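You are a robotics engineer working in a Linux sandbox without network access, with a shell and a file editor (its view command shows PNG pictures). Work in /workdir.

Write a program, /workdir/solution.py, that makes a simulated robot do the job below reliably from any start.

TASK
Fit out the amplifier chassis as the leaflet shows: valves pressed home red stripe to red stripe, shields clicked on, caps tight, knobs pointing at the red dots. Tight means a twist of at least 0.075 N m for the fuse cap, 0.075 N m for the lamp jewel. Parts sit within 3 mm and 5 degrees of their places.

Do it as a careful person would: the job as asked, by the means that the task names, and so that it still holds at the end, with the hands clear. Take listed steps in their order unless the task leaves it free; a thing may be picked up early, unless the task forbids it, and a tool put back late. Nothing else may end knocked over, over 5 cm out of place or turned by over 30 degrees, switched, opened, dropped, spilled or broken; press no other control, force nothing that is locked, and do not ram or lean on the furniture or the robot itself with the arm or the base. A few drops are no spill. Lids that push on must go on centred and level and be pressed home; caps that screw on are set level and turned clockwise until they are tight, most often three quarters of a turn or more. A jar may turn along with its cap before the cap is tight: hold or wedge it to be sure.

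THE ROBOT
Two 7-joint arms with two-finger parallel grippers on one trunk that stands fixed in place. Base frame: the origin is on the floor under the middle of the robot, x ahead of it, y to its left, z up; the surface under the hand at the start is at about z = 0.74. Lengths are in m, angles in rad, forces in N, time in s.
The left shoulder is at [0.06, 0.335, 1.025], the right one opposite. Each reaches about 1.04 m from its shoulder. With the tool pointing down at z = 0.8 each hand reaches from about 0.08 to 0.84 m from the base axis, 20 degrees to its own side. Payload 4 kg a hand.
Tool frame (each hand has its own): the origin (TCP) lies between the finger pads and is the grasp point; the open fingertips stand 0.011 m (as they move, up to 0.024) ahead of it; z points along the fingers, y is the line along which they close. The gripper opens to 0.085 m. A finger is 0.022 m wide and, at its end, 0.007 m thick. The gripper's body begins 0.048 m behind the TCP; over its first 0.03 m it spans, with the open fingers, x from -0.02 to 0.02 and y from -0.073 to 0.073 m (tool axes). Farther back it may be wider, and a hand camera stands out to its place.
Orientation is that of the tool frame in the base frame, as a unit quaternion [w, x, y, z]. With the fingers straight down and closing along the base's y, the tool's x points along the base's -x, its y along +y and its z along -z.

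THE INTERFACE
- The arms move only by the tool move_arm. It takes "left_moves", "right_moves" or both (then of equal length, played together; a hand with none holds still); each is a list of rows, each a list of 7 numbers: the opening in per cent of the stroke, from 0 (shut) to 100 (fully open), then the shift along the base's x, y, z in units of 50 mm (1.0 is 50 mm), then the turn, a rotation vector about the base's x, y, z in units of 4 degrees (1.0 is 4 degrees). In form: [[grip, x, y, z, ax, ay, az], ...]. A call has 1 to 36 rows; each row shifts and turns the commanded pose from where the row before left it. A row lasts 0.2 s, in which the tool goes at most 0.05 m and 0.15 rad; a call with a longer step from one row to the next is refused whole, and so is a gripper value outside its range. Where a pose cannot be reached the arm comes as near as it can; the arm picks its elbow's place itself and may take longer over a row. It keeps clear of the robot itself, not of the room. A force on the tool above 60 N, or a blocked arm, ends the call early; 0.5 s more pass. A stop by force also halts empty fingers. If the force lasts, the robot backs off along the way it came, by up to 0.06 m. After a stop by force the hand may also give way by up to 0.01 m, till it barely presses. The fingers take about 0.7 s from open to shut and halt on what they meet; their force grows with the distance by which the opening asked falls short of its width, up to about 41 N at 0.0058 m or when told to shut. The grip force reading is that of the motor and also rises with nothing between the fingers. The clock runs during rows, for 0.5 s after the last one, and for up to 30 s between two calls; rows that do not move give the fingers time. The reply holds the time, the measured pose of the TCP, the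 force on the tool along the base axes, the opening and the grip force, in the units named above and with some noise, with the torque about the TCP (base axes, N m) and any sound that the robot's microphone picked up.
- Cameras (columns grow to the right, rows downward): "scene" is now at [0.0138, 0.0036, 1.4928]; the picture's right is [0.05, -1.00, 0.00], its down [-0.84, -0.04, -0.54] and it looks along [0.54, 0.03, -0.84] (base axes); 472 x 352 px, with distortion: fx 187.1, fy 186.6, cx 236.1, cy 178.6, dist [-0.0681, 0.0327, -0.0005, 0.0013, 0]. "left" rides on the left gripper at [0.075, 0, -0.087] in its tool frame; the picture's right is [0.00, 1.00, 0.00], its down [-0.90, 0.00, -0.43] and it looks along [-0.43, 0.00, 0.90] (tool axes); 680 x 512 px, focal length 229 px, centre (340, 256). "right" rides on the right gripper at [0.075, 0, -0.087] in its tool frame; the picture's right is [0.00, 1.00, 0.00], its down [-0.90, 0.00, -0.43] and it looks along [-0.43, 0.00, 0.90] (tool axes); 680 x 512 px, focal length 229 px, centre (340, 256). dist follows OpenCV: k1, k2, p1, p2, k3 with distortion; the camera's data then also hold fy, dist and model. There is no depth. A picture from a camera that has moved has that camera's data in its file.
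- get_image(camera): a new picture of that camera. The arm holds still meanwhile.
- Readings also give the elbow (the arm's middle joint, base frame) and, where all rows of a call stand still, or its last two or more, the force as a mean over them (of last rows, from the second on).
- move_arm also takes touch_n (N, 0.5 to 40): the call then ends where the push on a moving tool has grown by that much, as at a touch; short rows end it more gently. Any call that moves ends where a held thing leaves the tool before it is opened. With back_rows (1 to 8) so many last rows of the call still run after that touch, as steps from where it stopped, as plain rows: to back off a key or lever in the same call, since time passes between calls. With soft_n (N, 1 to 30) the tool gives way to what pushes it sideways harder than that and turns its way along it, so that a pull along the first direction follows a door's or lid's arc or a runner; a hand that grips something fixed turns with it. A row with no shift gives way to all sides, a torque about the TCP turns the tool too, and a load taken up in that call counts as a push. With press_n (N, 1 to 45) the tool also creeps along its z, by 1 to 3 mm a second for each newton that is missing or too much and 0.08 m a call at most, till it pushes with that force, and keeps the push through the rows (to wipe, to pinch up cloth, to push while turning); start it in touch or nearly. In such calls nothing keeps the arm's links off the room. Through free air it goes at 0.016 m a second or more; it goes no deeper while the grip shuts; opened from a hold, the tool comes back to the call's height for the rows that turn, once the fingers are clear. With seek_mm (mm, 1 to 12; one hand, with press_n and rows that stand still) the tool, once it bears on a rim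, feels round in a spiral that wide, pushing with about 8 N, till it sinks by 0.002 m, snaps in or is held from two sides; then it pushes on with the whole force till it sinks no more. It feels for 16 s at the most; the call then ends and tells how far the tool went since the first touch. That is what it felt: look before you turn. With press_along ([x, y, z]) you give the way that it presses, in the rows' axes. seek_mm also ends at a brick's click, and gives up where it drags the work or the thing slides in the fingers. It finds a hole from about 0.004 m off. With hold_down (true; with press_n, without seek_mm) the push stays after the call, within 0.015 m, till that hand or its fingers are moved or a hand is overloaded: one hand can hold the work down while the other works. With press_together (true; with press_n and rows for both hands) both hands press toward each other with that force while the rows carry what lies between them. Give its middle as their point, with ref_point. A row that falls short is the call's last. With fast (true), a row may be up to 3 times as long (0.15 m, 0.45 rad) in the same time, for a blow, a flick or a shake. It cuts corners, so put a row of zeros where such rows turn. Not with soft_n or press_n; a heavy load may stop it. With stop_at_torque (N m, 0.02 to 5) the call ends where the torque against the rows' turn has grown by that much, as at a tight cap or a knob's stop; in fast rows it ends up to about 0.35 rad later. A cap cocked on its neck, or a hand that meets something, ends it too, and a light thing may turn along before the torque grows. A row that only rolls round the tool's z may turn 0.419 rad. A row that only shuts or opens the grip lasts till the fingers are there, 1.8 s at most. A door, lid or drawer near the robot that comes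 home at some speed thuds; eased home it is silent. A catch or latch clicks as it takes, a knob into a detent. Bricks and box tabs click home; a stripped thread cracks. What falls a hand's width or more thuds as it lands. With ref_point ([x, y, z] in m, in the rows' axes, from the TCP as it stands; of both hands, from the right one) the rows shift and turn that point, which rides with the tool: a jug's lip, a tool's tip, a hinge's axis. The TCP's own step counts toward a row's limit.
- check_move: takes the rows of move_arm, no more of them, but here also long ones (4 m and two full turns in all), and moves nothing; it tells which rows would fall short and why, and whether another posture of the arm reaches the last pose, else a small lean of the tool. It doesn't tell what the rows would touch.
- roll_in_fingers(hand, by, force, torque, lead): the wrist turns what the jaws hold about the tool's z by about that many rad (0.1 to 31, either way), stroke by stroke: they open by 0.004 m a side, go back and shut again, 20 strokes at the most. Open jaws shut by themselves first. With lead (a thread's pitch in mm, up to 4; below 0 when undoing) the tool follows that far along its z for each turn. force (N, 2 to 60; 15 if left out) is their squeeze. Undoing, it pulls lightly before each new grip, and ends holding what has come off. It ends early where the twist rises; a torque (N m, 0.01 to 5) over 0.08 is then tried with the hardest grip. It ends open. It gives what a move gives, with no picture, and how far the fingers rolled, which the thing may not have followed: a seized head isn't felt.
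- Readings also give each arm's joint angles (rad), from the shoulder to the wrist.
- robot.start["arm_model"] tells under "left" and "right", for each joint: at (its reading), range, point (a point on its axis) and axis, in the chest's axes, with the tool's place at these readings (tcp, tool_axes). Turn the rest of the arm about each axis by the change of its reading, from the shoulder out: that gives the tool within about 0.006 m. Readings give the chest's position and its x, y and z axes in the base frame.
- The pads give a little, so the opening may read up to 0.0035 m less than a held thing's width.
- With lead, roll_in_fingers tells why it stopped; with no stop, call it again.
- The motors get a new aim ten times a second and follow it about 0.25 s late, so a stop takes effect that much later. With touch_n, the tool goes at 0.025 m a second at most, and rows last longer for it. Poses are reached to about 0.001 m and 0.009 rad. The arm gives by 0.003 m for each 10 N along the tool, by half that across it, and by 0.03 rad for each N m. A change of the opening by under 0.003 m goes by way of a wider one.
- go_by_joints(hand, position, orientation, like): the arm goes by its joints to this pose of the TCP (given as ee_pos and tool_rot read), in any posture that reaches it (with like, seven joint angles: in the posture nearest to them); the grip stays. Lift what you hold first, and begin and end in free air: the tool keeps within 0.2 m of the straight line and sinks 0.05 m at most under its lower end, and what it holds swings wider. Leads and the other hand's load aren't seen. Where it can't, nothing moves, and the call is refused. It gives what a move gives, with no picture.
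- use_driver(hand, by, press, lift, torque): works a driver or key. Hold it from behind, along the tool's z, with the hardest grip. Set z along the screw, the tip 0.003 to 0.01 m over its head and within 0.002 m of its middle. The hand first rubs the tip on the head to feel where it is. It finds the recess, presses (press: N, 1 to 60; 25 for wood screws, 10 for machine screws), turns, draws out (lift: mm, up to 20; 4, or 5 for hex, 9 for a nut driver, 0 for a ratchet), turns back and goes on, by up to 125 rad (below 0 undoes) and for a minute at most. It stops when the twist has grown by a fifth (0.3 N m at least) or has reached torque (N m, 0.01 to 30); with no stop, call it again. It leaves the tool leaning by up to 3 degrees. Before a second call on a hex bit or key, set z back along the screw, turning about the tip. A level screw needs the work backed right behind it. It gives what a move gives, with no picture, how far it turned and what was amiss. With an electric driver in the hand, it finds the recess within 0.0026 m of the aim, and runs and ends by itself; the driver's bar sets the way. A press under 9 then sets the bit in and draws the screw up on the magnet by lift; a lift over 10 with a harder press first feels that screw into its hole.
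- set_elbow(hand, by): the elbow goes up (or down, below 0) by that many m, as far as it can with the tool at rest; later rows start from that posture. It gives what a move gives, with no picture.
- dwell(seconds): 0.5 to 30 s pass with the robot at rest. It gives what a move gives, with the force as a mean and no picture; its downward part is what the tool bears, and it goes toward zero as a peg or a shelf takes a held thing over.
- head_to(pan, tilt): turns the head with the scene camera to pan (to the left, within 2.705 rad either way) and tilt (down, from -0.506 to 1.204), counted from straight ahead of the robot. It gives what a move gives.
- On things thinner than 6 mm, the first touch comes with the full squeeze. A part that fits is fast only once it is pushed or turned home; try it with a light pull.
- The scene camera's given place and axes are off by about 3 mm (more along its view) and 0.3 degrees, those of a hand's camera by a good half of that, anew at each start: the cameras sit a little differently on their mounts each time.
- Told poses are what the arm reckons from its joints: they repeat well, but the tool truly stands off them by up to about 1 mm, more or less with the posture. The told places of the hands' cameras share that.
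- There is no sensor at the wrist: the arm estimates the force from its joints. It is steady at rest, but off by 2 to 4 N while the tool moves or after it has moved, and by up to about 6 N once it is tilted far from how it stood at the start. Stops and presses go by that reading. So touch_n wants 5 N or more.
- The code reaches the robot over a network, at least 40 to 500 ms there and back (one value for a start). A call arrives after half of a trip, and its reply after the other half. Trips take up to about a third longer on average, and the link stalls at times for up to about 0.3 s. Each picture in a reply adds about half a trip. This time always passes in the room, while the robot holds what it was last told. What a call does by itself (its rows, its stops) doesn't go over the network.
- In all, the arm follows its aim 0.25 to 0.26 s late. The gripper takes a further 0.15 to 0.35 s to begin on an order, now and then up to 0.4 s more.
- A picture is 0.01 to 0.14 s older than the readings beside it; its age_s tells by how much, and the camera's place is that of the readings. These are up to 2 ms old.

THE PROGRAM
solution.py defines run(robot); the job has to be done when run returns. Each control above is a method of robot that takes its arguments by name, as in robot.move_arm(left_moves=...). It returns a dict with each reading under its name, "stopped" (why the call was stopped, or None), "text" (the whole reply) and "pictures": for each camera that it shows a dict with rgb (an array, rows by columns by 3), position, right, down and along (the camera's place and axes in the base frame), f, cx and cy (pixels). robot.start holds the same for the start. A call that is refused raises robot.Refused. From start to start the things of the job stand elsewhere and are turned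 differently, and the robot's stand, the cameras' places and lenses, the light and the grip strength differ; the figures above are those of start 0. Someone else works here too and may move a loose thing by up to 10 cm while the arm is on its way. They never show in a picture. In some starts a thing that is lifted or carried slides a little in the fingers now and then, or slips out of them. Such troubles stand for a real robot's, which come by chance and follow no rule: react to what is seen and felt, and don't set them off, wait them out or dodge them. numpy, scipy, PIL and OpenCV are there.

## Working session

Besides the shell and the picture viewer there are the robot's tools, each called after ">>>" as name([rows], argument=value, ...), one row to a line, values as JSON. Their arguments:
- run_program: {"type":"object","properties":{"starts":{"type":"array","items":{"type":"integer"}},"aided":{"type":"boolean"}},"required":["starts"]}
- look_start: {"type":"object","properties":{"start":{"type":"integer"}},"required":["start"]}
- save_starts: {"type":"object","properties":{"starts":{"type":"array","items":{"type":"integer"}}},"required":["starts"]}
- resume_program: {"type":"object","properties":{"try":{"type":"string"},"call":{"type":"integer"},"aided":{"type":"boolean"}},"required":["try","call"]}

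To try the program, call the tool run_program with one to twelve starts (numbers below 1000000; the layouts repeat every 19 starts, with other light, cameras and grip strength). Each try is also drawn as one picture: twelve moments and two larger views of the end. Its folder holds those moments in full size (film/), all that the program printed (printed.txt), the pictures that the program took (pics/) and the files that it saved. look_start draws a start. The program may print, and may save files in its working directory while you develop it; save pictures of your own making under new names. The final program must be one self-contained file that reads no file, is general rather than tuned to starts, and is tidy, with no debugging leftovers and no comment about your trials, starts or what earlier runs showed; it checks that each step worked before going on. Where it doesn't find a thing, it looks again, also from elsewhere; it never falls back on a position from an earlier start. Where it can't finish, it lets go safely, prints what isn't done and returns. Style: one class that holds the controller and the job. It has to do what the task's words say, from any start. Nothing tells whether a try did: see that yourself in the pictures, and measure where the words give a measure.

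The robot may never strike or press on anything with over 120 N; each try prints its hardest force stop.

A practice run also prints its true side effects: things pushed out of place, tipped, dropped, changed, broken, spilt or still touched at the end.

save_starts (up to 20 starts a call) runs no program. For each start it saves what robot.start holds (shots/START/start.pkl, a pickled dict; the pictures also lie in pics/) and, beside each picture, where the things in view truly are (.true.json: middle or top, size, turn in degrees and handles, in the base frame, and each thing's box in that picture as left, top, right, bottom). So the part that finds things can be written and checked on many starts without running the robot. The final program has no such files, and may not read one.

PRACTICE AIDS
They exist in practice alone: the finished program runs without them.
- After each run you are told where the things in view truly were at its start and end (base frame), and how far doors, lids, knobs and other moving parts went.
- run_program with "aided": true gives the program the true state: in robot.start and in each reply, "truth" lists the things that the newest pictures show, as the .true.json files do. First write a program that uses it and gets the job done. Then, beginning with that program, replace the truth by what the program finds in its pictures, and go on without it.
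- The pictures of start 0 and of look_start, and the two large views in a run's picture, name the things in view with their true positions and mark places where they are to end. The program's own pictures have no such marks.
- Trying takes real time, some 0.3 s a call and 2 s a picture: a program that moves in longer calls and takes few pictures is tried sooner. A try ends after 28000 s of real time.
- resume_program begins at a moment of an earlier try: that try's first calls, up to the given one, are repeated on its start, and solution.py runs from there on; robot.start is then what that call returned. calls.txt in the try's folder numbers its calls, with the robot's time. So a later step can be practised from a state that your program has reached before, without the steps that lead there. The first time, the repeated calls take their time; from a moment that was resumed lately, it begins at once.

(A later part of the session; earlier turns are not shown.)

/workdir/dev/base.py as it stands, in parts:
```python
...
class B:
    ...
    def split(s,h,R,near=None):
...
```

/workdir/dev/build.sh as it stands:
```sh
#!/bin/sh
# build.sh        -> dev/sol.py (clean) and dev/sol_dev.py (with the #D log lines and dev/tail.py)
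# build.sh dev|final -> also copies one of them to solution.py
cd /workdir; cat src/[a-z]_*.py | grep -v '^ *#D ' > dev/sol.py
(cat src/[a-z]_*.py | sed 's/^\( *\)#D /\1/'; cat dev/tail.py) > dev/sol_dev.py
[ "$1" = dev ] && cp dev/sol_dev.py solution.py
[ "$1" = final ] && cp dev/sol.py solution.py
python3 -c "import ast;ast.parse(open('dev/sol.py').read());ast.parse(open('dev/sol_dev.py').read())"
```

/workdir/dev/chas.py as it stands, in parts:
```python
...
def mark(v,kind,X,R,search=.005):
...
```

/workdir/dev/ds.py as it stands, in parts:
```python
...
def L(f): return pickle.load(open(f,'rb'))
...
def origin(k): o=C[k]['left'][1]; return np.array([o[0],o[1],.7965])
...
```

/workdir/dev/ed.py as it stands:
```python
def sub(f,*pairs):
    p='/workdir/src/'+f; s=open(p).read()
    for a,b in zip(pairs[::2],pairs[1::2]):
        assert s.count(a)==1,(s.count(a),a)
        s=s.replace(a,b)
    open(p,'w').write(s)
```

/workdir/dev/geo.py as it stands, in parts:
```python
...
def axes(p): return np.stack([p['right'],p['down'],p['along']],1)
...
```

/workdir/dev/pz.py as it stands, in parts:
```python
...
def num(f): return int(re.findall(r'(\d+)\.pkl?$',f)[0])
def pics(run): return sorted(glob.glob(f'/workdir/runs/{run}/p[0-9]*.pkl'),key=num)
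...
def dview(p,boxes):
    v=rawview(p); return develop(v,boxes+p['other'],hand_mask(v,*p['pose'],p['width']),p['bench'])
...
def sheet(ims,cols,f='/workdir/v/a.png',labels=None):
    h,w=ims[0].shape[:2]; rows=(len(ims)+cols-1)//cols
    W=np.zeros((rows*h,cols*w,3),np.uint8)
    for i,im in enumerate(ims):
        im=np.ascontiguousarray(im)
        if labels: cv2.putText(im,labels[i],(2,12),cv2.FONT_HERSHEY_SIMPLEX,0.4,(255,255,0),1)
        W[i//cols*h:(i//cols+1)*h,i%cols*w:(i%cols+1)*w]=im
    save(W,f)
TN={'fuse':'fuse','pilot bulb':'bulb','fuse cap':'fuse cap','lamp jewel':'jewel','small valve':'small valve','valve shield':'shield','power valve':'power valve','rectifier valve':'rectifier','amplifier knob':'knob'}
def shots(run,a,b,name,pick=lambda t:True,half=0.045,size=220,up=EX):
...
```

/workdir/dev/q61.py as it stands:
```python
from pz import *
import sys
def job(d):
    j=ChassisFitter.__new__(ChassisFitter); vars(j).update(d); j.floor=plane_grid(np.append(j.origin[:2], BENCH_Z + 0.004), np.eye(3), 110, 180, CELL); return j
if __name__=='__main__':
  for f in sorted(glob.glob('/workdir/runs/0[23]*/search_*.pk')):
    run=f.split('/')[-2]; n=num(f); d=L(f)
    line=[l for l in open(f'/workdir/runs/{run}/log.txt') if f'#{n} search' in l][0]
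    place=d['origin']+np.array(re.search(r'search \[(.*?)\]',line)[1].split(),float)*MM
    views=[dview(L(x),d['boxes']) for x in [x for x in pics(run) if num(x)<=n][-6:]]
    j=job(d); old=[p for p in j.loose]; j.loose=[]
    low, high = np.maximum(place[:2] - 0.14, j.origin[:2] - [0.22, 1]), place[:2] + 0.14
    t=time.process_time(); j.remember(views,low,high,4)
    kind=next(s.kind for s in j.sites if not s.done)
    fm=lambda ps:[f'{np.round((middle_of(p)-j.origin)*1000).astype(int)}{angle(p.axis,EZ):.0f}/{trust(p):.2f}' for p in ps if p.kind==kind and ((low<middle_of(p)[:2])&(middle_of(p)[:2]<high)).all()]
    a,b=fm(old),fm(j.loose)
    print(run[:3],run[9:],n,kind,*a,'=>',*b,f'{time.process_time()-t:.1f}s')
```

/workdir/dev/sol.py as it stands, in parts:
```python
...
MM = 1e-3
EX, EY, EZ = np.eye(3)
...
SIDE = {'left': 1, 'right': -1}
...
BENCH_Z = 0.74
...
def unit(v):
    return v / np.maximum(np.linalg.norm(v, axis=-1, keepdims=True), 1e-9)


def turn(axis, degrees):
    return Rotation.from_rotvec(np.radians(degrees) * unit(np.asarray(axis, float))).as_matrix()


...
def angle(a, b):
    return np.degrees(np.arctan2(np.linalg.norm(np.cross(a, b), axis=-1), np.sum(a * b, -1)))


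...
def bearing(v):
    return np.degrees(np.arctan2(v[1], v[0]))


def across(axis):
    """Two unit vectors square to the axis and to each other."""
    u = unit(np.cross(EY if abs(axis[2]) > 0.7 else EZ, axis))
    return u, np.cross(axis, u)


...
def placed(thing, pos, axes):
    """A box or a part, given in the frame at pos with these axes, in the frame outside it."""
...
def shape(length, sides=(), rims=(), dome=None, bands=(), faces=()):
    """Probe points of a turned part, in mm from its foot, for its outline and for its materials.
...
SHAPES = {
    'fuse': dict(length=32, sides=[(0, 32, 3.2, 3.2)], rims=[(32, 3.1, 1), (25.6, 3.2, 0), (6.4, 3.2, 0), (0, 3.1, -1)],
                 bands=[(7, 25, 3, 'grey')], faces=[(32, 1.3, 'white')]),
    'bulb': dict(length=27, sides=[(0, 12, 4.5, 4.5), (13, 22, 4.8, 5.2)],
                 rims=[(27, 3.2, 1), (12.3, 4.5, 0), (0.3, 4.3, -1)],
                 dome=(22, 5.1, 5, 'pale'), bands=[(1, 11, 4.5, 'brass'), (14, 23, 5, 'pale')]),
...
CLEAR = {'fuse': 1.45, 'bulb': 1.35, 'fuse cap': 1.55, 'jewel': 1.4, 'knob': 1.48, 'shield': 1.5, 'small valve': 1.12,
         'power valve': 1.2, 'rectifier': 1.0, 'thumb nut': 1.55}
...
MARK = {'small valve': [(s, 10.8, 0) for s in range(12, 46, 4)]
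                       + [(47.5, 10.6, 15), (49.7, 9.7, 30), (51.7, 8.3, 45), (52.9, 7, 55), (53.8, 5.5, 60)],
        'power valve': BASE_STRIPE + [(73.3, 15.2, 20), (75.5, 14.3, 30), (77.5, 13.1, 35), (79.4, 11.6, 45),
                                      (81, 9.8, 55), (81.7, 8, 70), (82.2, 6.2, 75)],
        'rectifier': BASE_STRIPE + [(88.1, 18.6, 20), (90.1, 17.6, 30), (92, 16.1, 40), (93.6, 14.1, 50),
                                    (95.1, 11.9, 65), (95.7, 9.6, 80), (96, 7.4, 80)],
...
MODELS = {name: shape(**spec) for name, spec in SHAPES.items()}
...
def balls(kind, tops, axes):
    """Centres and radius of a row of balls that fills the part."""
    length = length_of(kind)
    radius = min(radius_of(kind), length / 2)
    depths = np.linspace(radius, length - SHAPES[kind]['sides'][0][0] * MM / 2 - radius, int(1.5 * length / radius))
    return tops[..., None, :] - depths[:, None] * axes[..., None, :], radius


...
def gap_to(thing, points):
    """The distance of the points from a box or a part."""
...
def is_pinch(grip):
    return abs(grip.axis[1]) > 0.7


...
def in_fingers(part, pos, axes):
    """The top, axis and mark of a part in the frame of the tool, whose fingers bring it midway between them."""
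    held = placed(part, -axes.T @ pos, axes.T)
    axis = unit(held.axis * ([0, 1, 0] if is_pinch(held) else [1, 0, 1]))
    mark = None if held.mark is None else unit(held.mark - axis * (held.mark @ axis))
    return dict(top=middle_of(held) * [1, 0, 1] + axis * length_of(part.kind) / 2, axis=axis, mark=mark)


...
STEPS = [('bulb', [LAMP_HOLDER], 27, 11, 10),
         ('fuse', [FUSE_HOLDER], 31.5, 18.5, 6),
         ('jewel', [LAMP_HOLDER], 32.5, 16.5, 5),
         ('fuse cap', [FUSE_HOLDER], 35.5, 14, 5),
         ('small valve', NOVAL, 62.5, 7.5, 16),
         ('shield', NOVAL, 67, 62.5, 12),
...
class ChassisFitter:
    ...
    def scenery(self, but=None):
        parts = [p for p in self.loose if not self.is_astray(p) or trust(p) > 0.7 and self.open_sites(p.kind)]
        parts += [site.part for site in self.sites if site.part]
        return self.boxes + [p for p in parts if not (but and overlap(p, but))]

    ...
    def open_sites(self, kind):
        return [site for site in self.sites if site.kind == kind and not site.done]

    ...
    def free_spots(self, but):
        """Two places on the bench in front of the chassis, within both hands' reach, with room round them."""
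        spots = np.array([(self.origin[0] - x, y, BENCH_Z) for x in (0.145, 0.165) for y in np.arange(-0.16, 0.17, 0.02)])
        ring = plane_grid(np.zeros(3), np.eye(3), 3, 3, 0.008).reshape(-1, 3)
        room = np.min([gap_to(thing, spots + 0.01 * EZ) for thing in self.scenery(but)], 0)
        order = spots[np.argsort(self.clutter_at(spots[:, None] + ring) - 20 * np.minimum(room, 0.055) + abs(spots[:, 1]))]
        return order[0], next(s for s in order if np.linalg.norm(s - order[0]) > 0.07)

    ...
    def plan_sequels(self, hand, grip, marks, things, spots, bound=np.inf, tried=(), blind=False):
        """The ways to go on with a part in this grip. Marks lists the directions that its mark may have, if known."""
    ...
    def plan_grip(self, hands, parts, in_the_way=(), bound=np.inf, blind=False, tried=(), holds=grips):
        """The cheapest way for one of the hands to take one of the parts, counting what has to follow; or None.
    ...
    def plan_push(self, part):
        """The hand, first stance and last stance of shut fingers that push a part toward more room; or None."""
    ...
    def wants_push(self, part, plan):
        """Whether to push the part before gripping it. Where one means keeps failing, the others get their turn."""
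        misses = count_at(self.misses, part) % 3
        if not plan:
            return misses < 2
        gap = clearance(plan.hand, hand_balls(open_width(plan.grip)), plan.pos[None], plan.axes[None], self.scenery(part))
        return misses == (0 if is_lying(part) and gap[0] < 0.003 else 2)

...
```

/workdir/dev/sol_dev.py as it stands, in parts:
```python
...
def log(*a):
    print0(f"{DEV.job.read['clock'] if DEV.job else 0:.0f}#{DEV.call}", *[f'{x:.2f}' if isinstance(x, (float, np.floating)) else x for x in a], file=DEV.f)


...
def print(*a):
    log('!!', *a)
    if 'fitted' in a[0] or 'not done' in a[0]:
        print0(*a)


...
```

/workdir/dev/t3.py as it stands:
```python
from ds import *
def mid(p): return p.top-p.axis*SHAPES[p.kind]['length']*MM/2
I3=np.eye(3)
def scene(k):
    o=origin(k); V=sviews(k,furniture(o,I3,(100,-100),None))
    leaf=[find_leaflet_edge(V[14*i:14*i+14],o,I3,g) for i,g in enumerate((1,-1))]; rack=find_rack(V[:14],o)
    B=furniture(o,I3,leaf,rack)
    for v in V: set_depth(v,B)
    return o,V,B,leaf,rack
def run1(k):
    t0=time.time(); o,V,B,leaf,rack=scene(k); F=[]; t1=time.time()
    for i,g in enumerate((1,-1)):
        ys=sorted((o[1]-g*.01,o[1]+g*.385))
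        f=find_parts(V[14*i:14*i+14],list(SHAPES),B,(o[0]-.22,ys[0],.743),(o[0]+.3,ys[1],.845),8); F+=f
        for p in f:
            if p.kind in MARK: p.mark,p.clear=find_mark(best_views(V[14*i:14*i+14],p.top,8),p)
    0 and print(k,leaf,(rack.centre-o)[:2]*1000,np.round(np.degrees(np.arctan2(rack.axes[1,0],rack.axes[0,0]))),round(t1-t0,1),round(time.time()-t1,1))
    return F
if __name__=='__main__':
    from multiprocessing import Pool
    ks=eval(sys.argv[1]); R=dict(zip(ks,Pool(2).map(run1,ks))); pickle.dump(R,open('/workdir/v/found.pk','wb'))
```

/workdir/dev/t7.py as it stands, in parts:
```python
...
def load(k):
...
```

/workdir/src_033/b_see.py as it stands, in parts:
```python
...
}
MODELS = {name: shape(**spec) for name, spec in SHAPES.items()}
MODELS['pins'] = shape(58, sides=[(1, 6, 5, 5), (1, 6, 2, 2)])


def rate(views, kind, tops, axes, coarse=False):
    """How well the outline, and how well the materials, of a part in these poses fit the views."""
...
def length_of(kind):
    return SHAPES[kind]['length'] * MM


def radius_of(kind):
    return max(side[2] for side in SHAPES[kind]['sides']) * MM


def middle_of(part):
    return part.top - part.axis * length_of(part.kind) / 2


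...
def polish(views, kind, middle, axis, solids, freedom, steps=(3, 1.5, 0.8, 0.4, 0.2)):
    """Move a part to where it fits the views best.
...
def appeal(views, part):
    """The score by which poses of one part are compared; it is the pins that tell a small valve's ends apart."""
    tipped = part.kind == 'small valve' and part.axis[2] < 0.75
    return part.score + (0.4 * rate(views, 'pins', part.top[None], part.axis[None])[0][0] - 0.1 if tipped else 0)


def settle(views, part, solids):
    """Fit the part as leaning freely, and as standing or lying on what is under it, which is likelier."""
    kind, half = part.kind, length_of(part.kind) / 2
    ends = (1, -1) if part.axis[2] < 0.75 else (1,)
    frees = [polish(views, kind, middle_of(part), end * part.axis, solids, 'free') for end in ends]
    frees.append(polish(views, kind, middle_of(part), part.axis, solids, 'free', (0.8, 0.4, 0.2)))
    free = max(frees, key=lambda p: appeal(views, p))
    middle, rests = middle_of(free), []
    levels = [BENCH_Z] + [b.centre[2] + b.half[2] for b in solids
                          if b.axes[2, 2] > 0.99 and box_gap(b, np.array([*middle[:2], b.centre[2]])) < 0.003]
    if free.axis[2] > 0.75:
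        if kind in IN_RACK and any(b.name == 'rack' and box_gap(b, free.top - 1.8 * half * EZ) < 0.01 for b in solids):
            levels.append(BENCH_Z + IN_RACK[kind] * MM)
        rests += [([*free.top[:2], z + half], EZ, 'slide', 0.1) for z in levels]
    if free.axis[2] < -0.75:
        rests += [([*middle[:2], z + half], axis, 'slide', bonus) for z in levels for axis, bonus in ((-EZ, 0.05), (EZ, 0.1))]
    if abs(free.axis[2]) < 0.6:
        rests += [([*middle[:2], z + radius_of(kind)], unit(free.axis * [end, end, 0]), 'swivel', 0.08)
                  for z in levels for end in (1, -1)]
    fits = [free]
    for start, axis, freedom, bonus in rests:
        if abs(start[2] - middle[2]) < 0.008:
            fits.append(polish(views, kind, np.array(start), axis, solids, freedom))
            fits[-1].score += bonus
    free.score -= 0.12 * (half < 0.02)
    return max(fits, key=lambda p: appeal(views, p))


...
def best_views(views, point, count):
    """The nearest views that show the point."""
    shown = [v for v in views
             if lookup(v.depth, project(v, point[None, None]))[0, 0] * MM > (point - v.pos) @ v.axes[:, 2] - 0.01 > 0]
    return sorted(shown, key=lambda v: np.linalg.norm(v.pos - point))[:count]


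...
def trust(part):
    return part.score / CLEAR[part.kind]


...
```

View /workdir/v/a.png

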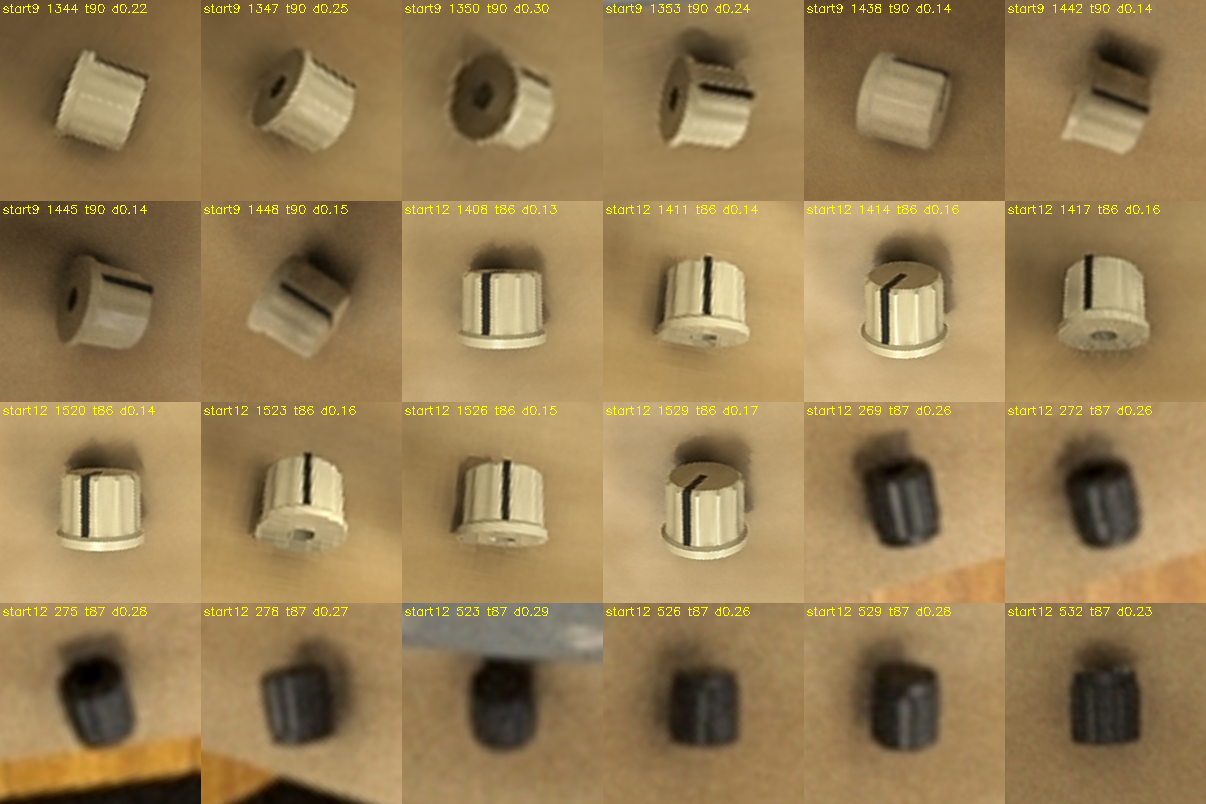

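```bash
cd /workdir/dev; export OMP_NUM_THREADS=1 OPENBLAS_NUM_THREADS=1; cat > q66.py <<'E'
from pz import *
from q61 import job
def boxes_of(run):
    return L(sorted(glob.glob(f'/workdir/runs/{run}/grasp_*.pk'),key=num)[-1])['boxes']
def group(run,a,b,name,pick=lambda t:t['tilt']>60):
    B=boxes_of(run); V=[];T=None
    for f in pics(run):
        if a<num(f)<=b:
            p=L(f); V.append(dview(p,B))
            for t in p['truth'] or []:
                if TN.get(t['name'])==name and pick(t): T=t
    return V,B,T
G=(('034_start9',1339,1359,'knob'),('034_start9',1434,1448,'knob'),('034_start9',1615,1629,'knob'),('034_start12',1356,1375,'knob'),('034_start12',1404,1417,'knob'),('034_start12',1516,1529,'knob'),
   ('034_start12',264,284,'fuse cap'),('034_start12',376,389,'fuse cap'),('034_start12',397,411,'fuse cap'),('034_start12',441,461,'fuse cap'),('034_start12',461,473,'fuse cap'),('034_start12',490,504,'fuse cap'),('034_start12',519,539,'fuse cap'))
if __name__=='__main__':
  for run,a,b,kind in G:
    V,B,T=group(run,a,b,kind); c=np.array(T['centre']); V=best_views(V,c,7)
    fits=[polish(V,kind,np.array([*c[:2],BENCH_Z+radius_of(kind)]),turn(EZ,d)@EX,B,'swivel') for d in range(0,360,30)]
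    best=max(fits,key=lambda p:p.score); flip=polish(V,kind,middle_of(best),-best.axis,B,'swivel')
    up=polish(V,kind,np.array([*c[:2],BENCH_Z+length_of(kind)/2]),EZ,B,'slide')
    f=lambda p:'%.2f+%.2f'%tuple(x[0] for x in rate(V,kind,p.top[None],p.axis[None]))
    s=settle(V,best,B)
    print(run[4:],a,kind,len(V),'tilt',T['tilt'],'yaw',T['yaw'],'| lying',f(best),f'az {bearing(best.axis):.0f}',np.round((middle_of(best)-c)*1000,1),'flip',f(flip),'up',f(up),f'settle {trust(s):.2f} {angle(s.axis,EZ):.0f} {bearing(s.axis):.0f}')
E
python3 q66.py; sed -n 490,568p ../src/b_see.py
```

```text
start9 1339 knob 6 tilt 90 yaw -19.0 | lying 0.99+0.63 az -110 [-1.  -0.6  0.1] flip 0.65+0.65 up 0.48+0.74 settle 0.94 90 -110
start9 1434 knob 4 tilt 90 yaw -19.0 | lying 0.72+0.65 az -110 [-1.7 -0.5  0.1] flip 0.45+0.66 up 0.36+0.66 settle 0.76 90 -110
start9 1615 knob 4 tilt 90 yaw -19.0 | lying 0.72+0.61 az -108 [-1.3 -0.4  0.1] flip 0.47+0.63 up 0.40+0.66 settle 0.75 90 -108
start12 1356 knob 6 tilt 86 yaw 88.0 | lying 0.56+0.63 az 0 [-2.  -0.7  0.1] flip 0.37+0.66 up 0.47+0.69 settle 0.65 90 0
start12 1404 knob 4 tilt 86 yaw 88.0 | lying 0.74+0.83 az -1 [-1.5 -0.   0.1] flip 0.52+0.81 up 0.45+0.84 settle 0.83 90 -1
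start12 1516 knob 4 tilt 86 yaw 88.0 | lying 0.74+0.83 az 0 [-1.5 -0.1  0.1] flip 0.48+0.82 up 0.43+0.72 settle 0.83 90 0
start12 264 fuse cap 6 tilt 87 yaw 101.0 | lying 0.90+0.63 az 13 [-0.3  0.5 -0.2] flip 0.88+0.65 up 0.52+0.53 settle 0.84 90 13
start12 376 fuse cap 4 tilt 87 yaw 101.0 | lying 1.08+0.76 az -167 [ 0.2  0.9 -0.2] flip 1.07+0.73 up 0.48+0.72 settle 0.99 90 -168
start12 397 fuse cap 4 tilt 87 yaw 101.0 | lying 0.98+0.79 az -167 [ 0.   1.1 -0.2] flip 0.98+0.75 up 0.35+0.70 settle 0.94 90 -167
start12 441 fuse cap 6 tilt 90 yaw -54.0 | lying 1.16+0.78 az 37 [-0.7 -0.4 -0.2] flip 1.10+0.83 up 0.67+0.79 settle 1.05 90 37
start12 461 fuse cap 4 tilt 90 yaw -54.0 | lying 0.93+0.86 az -144 [-0.4  0.6 -0.2] flip 0.93+0.84 up 0.42+0.85 settle 0.93 90 -144
start12 490 fuse cap 4 tilt 90 yaw -91.0 | lying 0.83+0.88 az -0 [-0.5  1.  -0.2] flip 0.78+0.85 up 0.50+0.87 settle 0.87 90 -0
start12 519 fuse cap 6 tilt 87 yaw -88.0 | lying 0.83+0.79 az 1 [-1.2 -0.1 -0.2] flip 0.79+0.81 up 0.49+0.75 settle 0.84 90 1
    """How strongly a line's points show, and how well they can be seen, if it lay in these directions (columns)."""
    s, r, slope = np.array(line, float).T[:, :, None, None]
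    points = part.top + (s * MM - length_of(part.kind)) * part.axis + r * MM * radial + offsets
    normals = np.cos(np.radians(slope)) * radial + np.sin(np.radians(slope)) * part.axis
    pixels, depth = project(view, points), (points - view.pos) @ view.axes[:, 2]
    level, red, _, _ = channels(lookup(view.colour, pixels))
    weight = ramp(np.sum(unit(view.pos - points) * normals, -1), 0.1, 0.6) * (0.15 / np.maximum(depth, 0.1)) ** 2
    return -level if part.kind == 'knob' else 2 * red, weight * (lookup(view.depth, pixels) * MM > depth - 0.004)


def spot_mark(views, part):
    """The rough direction from the part's axis to its stripe or pointer; None where none shows."""
    u, v = across(part.axis)
    phi = np.radians(np.arange(360))[:, None]
    radial = np.cos(phi) * u + np.sin(phi) * v
    total, amount = np.zeros(360), np.full(360, 1.0)
    for view in views:
        value, weight = read_mark(view, part, MARK[part.kind], radial, 0)
        weight *= np.array(MARK[part.kind])[:, 1:2] > 3.5
        ring = cv2.blur(np.tile(value, 3), (7, 1))
        ridge = ring[:, 360:720] - np.maximum(ring[:, 340:700], ring[:, 380:740])
        total += (np.clip(ridge, 0, 1.5) * weight).sum(0)
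        amount += weight.sum(0)
    profile = np.convolve(np.tile(total / amount, 3), np.hanning(15) / 7, 'same')[360:720]
    return radial[profile.argmax()] if profile.max() > (0.1 if part.kind == 'knob' else 0.2) else None


def trace_line(view, part, line, mark):
    """How far (mm) a view shows each point of a line to lie aside from this direction, and how clearly."""
    side, offsets = np.cross(part.axis, mark), np.linspace(-3.5, 3.5, 29)
    value, weight = read_mark(view, part, line, mark, offsets[:, None] * MM * side)
    ridge = value - np.maximum(value[:, :4].min(1), value[:, -4:].min(1))[:, None]
    height = ridge[:, 4:-4].max(1)
    share = np.maximum(ridge - 0.5 * height[:, None], 1e-9) ** 2 * (abs(offsets) < 3.1)
    return share @ offsets / share.sum(1), weight[:, 6:-6].min(1) * ramp(height, 0.1, 0.5)


def trace_mark(view, part, mark):
    """By how many degrees one view shows the mark to lie off this direction, and the weight (1/degrees^2) of that."""
    aside, weight = trace_line(view, part, MARK[part.kind], mark)
    weight = weight / (0.12 if part.kind == 'knob' else 0.25) ** 2
    askew = unit(np.cross(part.axis, view.pos - middle_of(part))) @ mark
    shift = 2 if part.kind == 'knob' else np.hypot(0.15, 1.2 * askew)
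    terms = np.column_stack([np.radians(np.array(MARK[part.kind])[:, 1]), np.ones(len(aside))])
    trusted = weight
    for _ in range(3):
        spread = np.linalg.inv(terms.T * trusted @ terms + np.diag([1e-3, shift ** -2]))
        fit = spread @ (terms.T * trusted @ aside)
        trusted = weight / (1 + ((aside - terms @ fit) / 0.4) ** 2)
    return fit[0], 1 / spread[0, 0]


def refine_mark(sights, mark):
    """The mark's direction from these (view, part as it shows there), and how far off (degrees) that may be."""
    for _ in range(2):
        turns, weights = np.array([trace_mark(view, part, mark) for view, part in sights]).T
        mark = turn(sights[0][1].axis, turns @ weights / weights.sum()) @ mark
    return mark, weights.sum() ** -0.5


def find_mark(views, part):
    """The direction from the part's axis to its stripe or pointer (None if none shows), and how far off that may be."""
    mark = spot_mark(views, part) if part.kind in MARK and views else None
    if mark is None:
        return None, np.inf
    sights = [(view, polish([view], part.kind, middle_of(part), part.axis, None, 'sidle', (0.25, 0.1))) for view in views]
    return refine_mark(sights, mark)


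def match_stripes(views, site, mark):
    """The direction of a seated octal valve's stripe, made finer by where it meets the stripe on the socket."""
    total, amount = 0, 0.3
    for view in views:
        if abs(wrap(bearing(view.pos - site.top) - bearing(mark))) < 25:
            valve, clear = trace_line(view, site, BASE_STRIPE[:4], mark)
            socket, plain = trace_line(view, site, SOCKET_STRIPE, site.mark)
            weight = min(3 * np.median(clear), 3 * np.median(plain), 1)
            total, amount = total + weight * (np.median(valve) - np.median(socket)) / BASE_STRIPE[0][1], amount + weight
    return turn(EZ, np.degrees(total / amount)) @ mark
```

```bash
cd /workdir/dev; export OMP_NUM_THREADS=1 OPENBLAS_NUM_THREADS=1; cat > q65.py <<'E'
from pz import *
ims,lab=[],[]
for run,a,b,name,pk in (('034_start12',376,415,'fuse cap',lambda t:t['tilt']>60),('034_start12',461,510,'fuse cap',lambda t:t['tilt']>60),('034_start12',240,256,'fuse cap',lambda t:t['tilt']<10)):
    i,l=shots(run,a,b,name,pk,half=0.018,size=200)
    k=[j for j,x in enumerate(l) if float(x[-4:])<0.175][:10]
    ims+=[np.uint8(255*(i[j]/255)**0.5) for j in k]; lab+=[l[j] for j in k]
sheet(ims[:24],6,labels=lab)
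E
python3 q65.py
```

```text
(no output)
```

View /workdir/v/a.png

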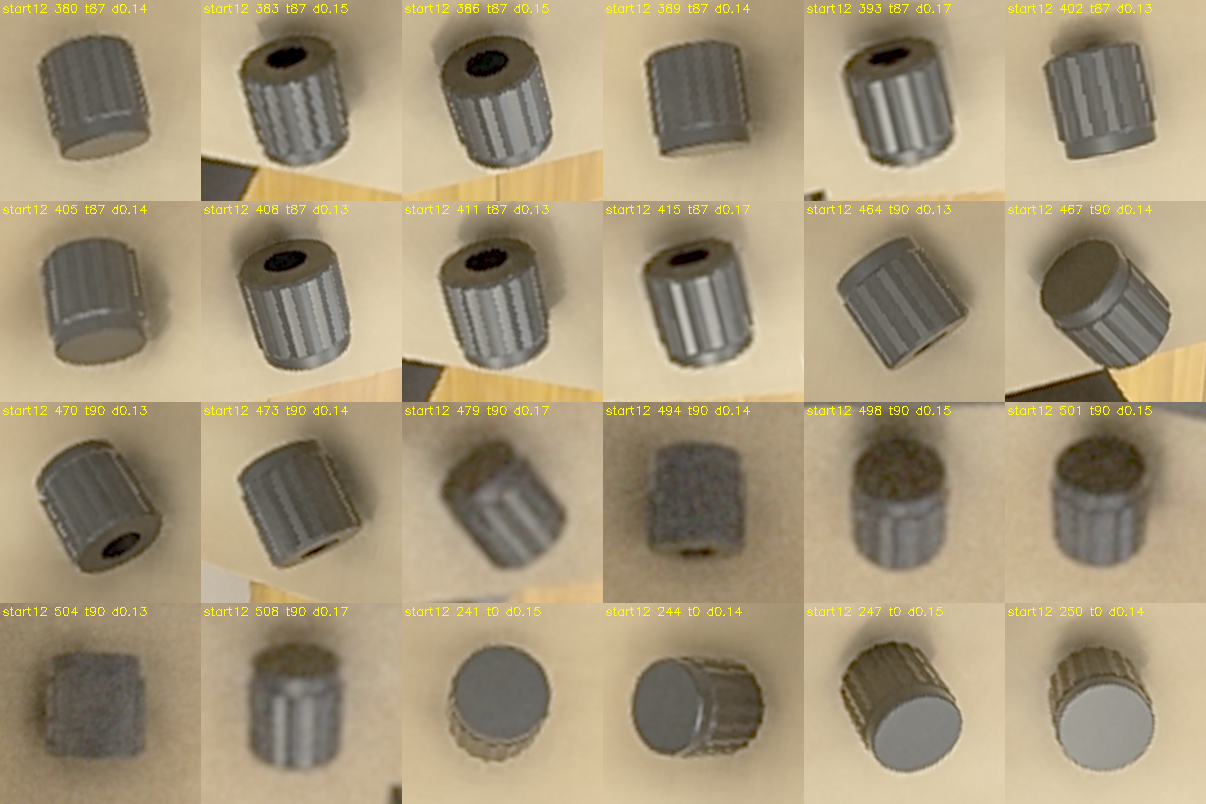

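```bash
cd /workdir/dev; export OMP_NUM_THREADS=1 OPENBLAS_NUM_THREADS=1; cat > q67.py <<'E'
from q66 import *
import re
def upright_groups(kind,runs,n=14):
    out=[]
    for run in runs:
        for l in open(f'/workdir/runs/{run}/log.txt'):
            m=re.match(r'\d+#(\d+) seen \w+ '+kind+r'@\[(.*?)\] tilt 0 .*ttilt 0',l)
            if m:
                c=int(m[1]); B=boxes_of(run); P=[L(f) for f in pics(run) if num(f)<=c][-4:] if 0 else [L(f) for f in [f for f in pics(run) if num(f)<=c][-4:]]
                o=L(sorted(glob.glob(f'/workdir/runs/{run}/grasp_*.pk'),key=num)[-1])['origin']; at=o+np.array(m[2].split(),float)*MM
                T=[t for p in P for t in p['truth'] or [] if TN.get(t['name'])==kind and np.linalg.norm(t['centre']-at)<.01]
                if T: out.append(([dview(p,B) for p in P],B,T[0]))
                if sum(1 for _ in out)>=n: return out
                if len(out)%2==0: break
    return out
if __name__=='__main__':
    U=upright_groups('knob',['034_start9','034_start12','034_start4','034_start15','032_start0','032_start6'],12)
    Ly=[]
    for run,a,b,kind in G[:6]:
        V,B,T=group(run,a,b,kind); Ly.append((best_views(V,np.array(T['centre']),7),B,T))
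    def ev(spec):
        MODELS['knob']=shape(**spec); u=[];l=[];fl=[]
        for V,B,T in U:
            c=np.array(T['centre']); u.append(polish(V,'knob',np.array([*c[:2],BENCH_Z+.0085]),EZ,B,'slide',(1.5,.8,.4)).score)
        for V,B,T in Ly:
            c=np.array(T['centre']); ax=turn(EZ,T['yaw']-90)@EX
            l.append(polish(V,'knob',np.array([*c[:2],BENCH_Z+.0105]),ax,B,'swivel',(1.5,.8,.4)).score)
            fl.append(polish(V,'knob',np.array([*c[:2],BENCH_Z+.0105]),-ax,B,'swivel',(1.5,.8,.4)).score)
        return np.array(u),np.array(l),np.array(fl)
    def mk(r0,r1,rt,rs,hs,s0,skirt):
        return dict(SHAPES['knob'],sides=[(s0,17,r0,r1)],rims=[(17,rt,1),(0,rs,-1)]+([(hs,rs,0)] if skirt else []))
    for skirt in (0,1):
        x=[10.1,9,9,10.8,2,3]; f=lambda x:(lambda r:r[0].mean()+r[1].mean())(ev(mk(*x,skirt))); best=f(x); print('base',[np.round(a,2) for a in ev(mk(*x,skirt))])
        for it in range(2):
            for k in range(6):
                for d in (.3,-.3) if k<4 else (1,-1):
                    while True:
                        y=list(x); y[k]+=d; v=f(y)
                        if v>best+1e-3 and y[k]>=0: x,best=y,v
                        else: break
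        print(skirt,np.round(x,1),[np.round(a,2) for a in ev(mk(*x,skirt))])
E
time python3 q67.py
```

```text
base [array([ 1.18,  1.1 ,  1.13,  1.04,  1.19,  1.24,  1.32, -0.25,  0.95,  1.21,  1.05, -0.37]), array([1.3 , 1.07, 1.01, 0.88, 1.18, 1.17]), array([0.95, 0.77, 0.78, 0.69, 0.91, 0.88])]
0 [10.1  9.6  9.  10.5  2.   3. ] [array([ 1.18,  1.1 ,  1.12,  1.01,  1.19,  1.24,  1.3 , -0.24,  0.96,  1.21,  1.04, -0.37]), array([1.31, 1.08, 1.06, 0.88, 1.23, 1.19]), array([1.  , 0.8 , 0.81, 0.69, 1.  , 0.92])]
base [array([ 1.2 ,  1.08,  1.16,  1.04,  1.17,  1.2 ,  1.34, -0.27,  0.97,  1.23,  1.06, -0.37]), array([1.14, 0.93, 0.89, 0.8 , 1.18, 1.17]), array([0.87, 0.67, 0.69, 0.6 , 0.82, 0.81])]
1 [10.1  9.3  9.  10.8  2.   3. ] [array([ 1.2 ,  1.09,  1.15,  1.04,  1.17,  1.2 ,  1.34, -0.27,  0.97,  1.23,  1.07, -0.38]), array([1.15, 0.94, 0.92, 0.8 , 1.21, 1.19]), array([0.85, 0.68, 0.7 , 0.59, 0.88, 0.82])]
real	0m14.946s
user	0m14.179s
sys	0m0.707s
```

```bash
cd /workdir/dev; export OMP_NUM_THREADS=1 OPENBLAS_NUM_THREADS=1; python3 - <<'E'
from ed import sub
sub('b_see.py', """MODELS = {name: shape(**spec) for name, spec in SHAPES.items()}
MODELS['pins'] = shape(58, sides=[(1, 6, 5, 5), (1, 6, 2, 2)])
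""", """# What tells a part's foot from its top where the outline does not: pins or a bore.
FEET = {'small valve': dict(sides=[(1, 6, 5, 5), (1, 6, 2, 2)]), 'fuse cap': dict(rims=[(0, 3.5, -1)])}
MODELS = {kind: shape(**spec) for kind, spec in SHAPES.items()}
MODELS |= {kind + ' foot': shape(SHAPES[kind]['length'], **spec) for kind, spec in FEET.items()}
""",
'''    """The score by which poses of one part are compared; it is the pins that tell a small valve's ends apart."""
    tipped = part.kind == 'small valve' and part.axis[2] < 0.75
    return part.score + (0.4 * rate(views, 'pins', part.top[None], part.axis[None])[0][0] - 0.1 if tipped else 0)
''', '''    """The score by which poses of one part are compared; where its foot is in sight, that counts too."""
    if part.kind not in FEET or part.axis[2] > 0.75:
        return part.score
    return part.score + 0.4 * rate(views, part.kind + ' foot', part.top[None], part.axis[None])[0][0] - 0.1
''',
'''    """Fit the part as leaning freely, and as standing or lying on what is under it, which is likelier."""
''','''    """Fit the part as leaning freely, and as standing or lying on what is under it, which is likelier.

    A squat part looks much alike from all sides, so it is tried in every way that it can rest.
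    """
''',
"""    middle, rests = middle_of(free), []
""", """    middle, rests, squat = middle_of(free), [], half < 0.012
""",
"""    if free.axis[2] < -0.75:
""", """    if free.axis[2] < -0.75 or squat:
""",
"""    if abs(free.axis[2]) < 0.6:
        rests += [([*middle[:2], z + radius_of(kind)], unit(free.axis * [end, end, 0]), 'swivel', 0.08)
                  for z in levels for end in (1, -1)]
""", """    if abs(free.axis[2]) < 0.6 or squat:
        rests += [([*middle[:2], z + radius_of(kind)], turn(EZ, bearing(free.axis) + degrees) @ EX, 'swivel', 0.08)
                  for z in levels for degrees in range(0, 360, 45 if squat else 180)]
""")
E
cd ..; sh dev/build.sh; cd dev; cat > q68.py <<'E'
from q66 import *
import time
TRUE={264:-167,376:-167,397:-167,441:-144,461:-144,490:0,519:0}
for run,a,b,kind in G:
    V,B,T=group(run,a,b,kind); c=np.array(T['centre']); V=best_views(V,c,7)
    t=time.process_time()
    s=settle(V,Record(kind=kind,top=c+EZ*.008+[.002,-.001,0],axis=EZ),B); t=time.process_time()-t
    flip=polish(V,kind,middle_of(s),-s.axis,B,'swivel')
    ft=lambda p: rate(V,kind+' foot',p.top[None],p.axis[None])[0][0] if kind in FEET else 0
    print(run[4:],a,kind,f'settle {trust(s):.2f} tilt {angle(s.axis,EZ):.0f} az {bearing(s.axis):.0f} true',TRUE.get(a),f'margin {appeal(V,s)-.08-appeal(V,flip):.2f} feet {ft(s):.2f} {ft(flip):.2f}  {t:.2f}s')
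E
python3 q68.py
```

```text
start9 1339 knob settle 0.94 tilt 90 az -110 true None margin 0.33 feet 0.00 0.00  0.15s
start9 1434 knob settle 0.75 tilt 90 az -109 true None margin 0.27 feet 0.00 0.00  0.13s
start9 1615 knob settle 0.75 tilt 90 az -108 true None margin 0.25 feet 0.00 0.00  0.12s
start12 1356 knob settle 0.65 tilt 90 az 0 true None margin 0.18 feet 0.00 0.00  0.15s
start12 1404 knob settle 0.83 tilt 90 az -1 true None margin 0.21 feet 0.00 0.00  0.13s
start12 1516 knob settle 0.83 tilt 90 az -0 true None margin 0.26 feet 0.00 0.00  0.14s
start12 264 fuse cap settle 0.84 tilt 90 az 13 true -167 margin 0.03 feet 0.72 0.68  0.15s
start12 376 fuse cap settle 0.99 tilt 90 az -168 true -167 margin 0.21 feet 0.70 0.25  0.13s
start12 397 fuse cap settle 0.94 tilt 90 az -167 true -167 margin 0.20 feet 0.78 0.36  0.13s
start12 441 fuse cap settle 1.03 tilt 90 az -145 true -144 margin 0.07 feet 0.63 0.40  0.13s
start12 461 fuse cap settle 0.92 tilt 90 az 36 true -144 margin 0.20 feet 0.62 0.11  0.13s
start12 490 fuse cap settle 0.87 tilt 90 az -0 true 0 margin 0.07 feet 0.32 0.31  0.14s
start12 519 fuse cap settle 0.84 tilt 90 az 2 true 0 margin 0.10 feet 0.68 0.47  0.14s
```

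```bash
cd /workdir/dev; export OMP_NUM_THREADS=1 OPENBLAS_NUM_THREADS=1; cat > q69.py <<'E'
"""planning chains for dropped parts (no travel)"""
from t7 import *
def chain(a):
    k,kind,seed,mode=a
    f=load(k); f.read=f.robot.r; rng=np.random.default_rng(seed)
    for kd,*_ in STEPS:
        if kd==kind: break
        for s in f.open_sites(kd): s.part=Record(kind=kd,top=s.top,axis=EZ,mark=s.mark); s.done=True
        f.loose=[p for p in f.loose if p.kind!=kd]
    same=sorted([p for p in f.loose if p.kind==kind],key=lambda p:-trust(p)); f.loose=[p for p in f.loose if p is not same[0]]
    for _ in range(200):
        xy=f.origin[:2]+[rng.uniform(-.2,.05),rng.uniform(-.33,.33)]
        ax=turn(EZ,rng.uniform(0,360))@EX if mode=='lying' else -EZ
        mid=np.array([*xy,BENCH_Z+(radius_of(kind) if mode=='lying' else length_of(kind)/2)])
        part=Record(kind=kind,top=mid+ax*length_of(kind)/2,axis=ax,mark=None,score=CLEAR[kind])
        c,r=balls(kind,part.top,ax)
        if min(gap_to(t,c).min() for t in f.scenery())>r+.001: break
    if kind in MARK and mode=='lying' and kind!='knob': part.mark=turn(ax,rng.uniform(0,360))@EZ
    f.loose.append(part); s=f'{k} {kind} {mode} {np.round((mid-f.origin)[:2]*1000).astype(int)} {bearing(ax):.0f}:'; n=0
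    for n in range(6):
        plan=f.plan_grip(SIDE,[part]); push=f.plan_push(part) if f.wants_push(part,plan) else None
        if push:
            h,a,b=push; part.top=part.top+(b-a)[:3]/1.2; s+=' PUSH'; continue
        if not plan: plan=f.plan_grip(SIDE,[part],holds=pinches)
        if not plan: return False,s+' NOGRIP'
        s+=f' {plan.hand[0]}{plan.grip.slant}{"p"*int(is_pinch(plan.grip))}-{plan.way}{plan.cost:.0f}'
        if plan.way in('insert','pass'): return True,s
        f.loose=[p for p in f.loose if p is not part]
        held=Record(**vars(plan.grip)|in_fingers(part,plan.pos,plan.axes),width=.02,failed=[],gauged=False)
        q=min(f.plan_sequels(plan.hand,held,None if held.mark is None else held.mark[None],f.scenery(),f.free_spots(None)),key=lambda p:p.cost[0])
        if q.way not in('lay','stand'): return True,s+'>'+q.way
        p=placed(held,q.pos[0],q.axes[0]); part=Record(kind=kind,top=p.top,axis=p.axis,mark=p.mark,score=CLEAR[kind]); f.loose.append(part)
        if q.way=='lay': s+=f'({bearing(p.axis):.0f})'
        if part.mark is None and kind in MARK and (q.way=='stand' or kind!='knob'): part.mark=across(part.axis)[0]
    return False,s+' LOOP'
if __name__=='__main__':
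    from multiprocessing import Pool
    jobs=[(k,kind,100*k+i,mode) for kind in eval(sys.argv[1]) for mode in eval(sys.argv[2]) for k in eval(sys.argv[3]) for i in range(int(sys.argv[4]))]
    R=Pool(2).map(chain,jobs,1)
    for ok,s in R:
        if not ok or len(sys.argv)>5: print(s)
    print(sum(ok for ok,_ in R),'of',len(R))
E
time timeout 570 python3 q69.py "['knob','fuse cap']" "['lying','inverted']" "[0,8,12,18]" 3 v
```

```text
0 knob lying [-196  207] -31: PUSH l65-stand6 l0-insert1
0 knob lying [-193  167] -166: r90-lay8(0) l90-lay8(0) l90-lay8(0) l90-lay8(0) l90-lay8(0) r90-lay8(0) LOOP
0 knob lying [-135 -133] -67: l90-lay8(0) r90-lay8(0) l90-lay8(0) r90-lay8(0) l90-lay8(0) l90-lay8(0) LOOP
8 knob lying [-115 -322] 169: l90-lay8(0) r90-lay8(0) r90-lay8(0) r90-lay8(0) r90-lay8(0) r90-lay8(0) LOOP
8 knob lying [-180 -132] 90: r45-stand7 l0-insert1
8 knob lying [-171  207] 117: r90-lay8(180) r90-lay8(0) l90-lay8(0) r90-lay8(0) l90-lay8(0) r90-lay8(0) LOOP
12 knob lying [ -56 -271] -114: r65-stand6 l0-insert1
12 knob lying [ -89 -199] 90: l90-lay8(0) r90-lay8(0) r90-lay8(0) r90-lay8(0) r90-lay8(0) l90-lay8(0) LOOP
12 knob lying [-188 -103] 22: l90-lay8(-0) r90-lay8(0) r90-lay8(0) l90-lay8(0) r90-lay8(0) r90-lay8(0) LOOP
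18 knob lying [ -75 -173] -56: r65-stand7 l0-insert1
18 knob lying [ -39 -288] 51: r65-stand5 l0-insert1
18 knob lying [ -60 -253] 128: r65-stand5 l0-insert1
0 knob inverted [-190 -319] -180: NOGRIP
0 knob inverted [-122  -51] -180: PUSH NOGRIP
0 knob inverted [-135 -133] -180: PUSH NOGRIP
8 knob inverted [-115 -322] -180: NOGRIP
8 knob inverted [-180 -132] -180: NOGRIP
8 knob inverted [-176 -252] -180: NOGRIP
12 knob inverted [ -56 -271] -180: NOGRIP
12 knob inverted [ -89 -199] -180: PUSH NOGRIP
12 knob inverted [-188 -103] -180: NOGRIP
18 knob inverted [-141  227] -180: r135-lay11(0) r90-lay8(0) r90-lay8(0) l90-lay8(0) r90-lay8(0) r90-lay8(0) LOOP
18 knob inverted [ -39 -288] -180: r115-lay10(0) r90-lay8(0) r90-lay8(0) l90-lay8(0) l90-lay8(0) r90-lay8(0) LOOP
18 knob inverted [-171  -96] -180: r115-lay10(0) r90-lay8(0) r90-lay8(0) l90-lay8(0) l90-lay8(0) r90-lay8(0) LOOP
0 fuse cap lying [-196  207] -31: PUSH l65-stand7 r0-insert1
0 fuse cap lying [-193  167] -166: r90-lay8(0) r90-lay8(0) l90-lay8(0) l90-lay8(0) r90-lay8(0) r90-lay8(0) LOOP
0 fuse cap lying [-135 -133] -67: r90-lay8(0) l90-lay8(0) r90-lay8(0) r90-lay8(0) l90-lay8(0) l90-lay8(0) LOOP
8 fuse cap lying [-115 -322] 169: l90-lay8(0) l90-lay8(0) r90-lay8(0) l90-lay8(0) r90-lay8(0) r90-lay8(0) LOOP
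8 fuse cap lying [-180 -132] 90: l90-lay8(0) l90-lay8(0) l90-lay8(0) r90-lay8(0) r90-lay8(0) l90-lay8(0) LOOP
8 fuse cap lying [-171  207] 117: r90-lay8(180) l90-lay8(0) r90-lay8(0) l90-lay8(0) r90-lay8(0) r90-lay8(0) LOOP
12 fuse cap lying [-154 -116] 130: PUSH r65-stand7 r0-insert1
12 fuse cap lying [ -89 -199] 90: l90-lay8(0) l90-lay8(0) l90-lay8(0) l90-lay8(0) l90-lay8(0) l90-lay8(0) LOOP
12 fuse cap lying [-188 -103] 22: l90-lay8(-0) l90-lay8(0) l90-lay8(0) r90-lay8(0) l90-lay8(0) l90-lay8(0) LOOP
18 fuse cap lying [ -75 -173] -56: r65-stand7 r0-insert1
18 fuse cap lying [ -39 -288] 51: r65-stand6 r0-insert1
18 fuse cap lying [ -60 -253] 128: r65-stand6 r0-insert1
0 fuse cap inverted [-190 -319] -180: l115-lay11(180) l90-lay8(0) l90-lay8(0) r90-lay8(0) l90-lay8(0) l90-lay8(0) LOOP
0 fuse cap inverted [-122  -51] -180: r115-lay11(180) l90-lay8(0) r90-lay8(0) r90-lay8(0) l90-lay8(0) r90-lay8(0) LOOP
0 fuse cap inverted [-135 -133] -180: r115-lay11(180) l90-lay8(0) l90-lay8(0) r90-lay8(0) l90-lay8(0) l90-lay8(0) LOOP
8 fuse cap inverted [-115 -322] -180: NOGRIP
8 fuse cap inverted [-180 -132] -180: NOGRIP
8 fuse cap inverted [-176 -252] -180: NOGRIP
12 fuse cap inverted [ -29 -209] -180: r115-lay11(180) l90-lay8(0) l90-lay8(0) l90-lay8(0) l90-lay8(0) r90-lay8(0) LOOP
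12 fuse cap inverted [ -89 -199] -180: r115-lay11(180) l90-lay8(0) l90-lay8(0) l90-lay8(0) l90-lay8(0) r90-lay8(0) LOOP
12 fuse cap inverted [-188 -103] -180: r115-lay12(180) l90-lay8(0) l90-lay8(0) l90-lay8(0) r90-lay8(0) l90-lay8(0) LOOP
18 fuse cap inverted [-141  227] -180: r135-lay11(-0) l65-stand6 r0-insert1
18 fuse cap inverted [ -39 -288] -180: r115-lay10(0) l65-stand6 r0-insert1
18 fuse cap inverted [-171  -96] -180: r115-lay10(0) l65-stand6 r0-insert1
14 of 48
real	2m42.359s
user	5m14.887s
sys	0m1.233s
```

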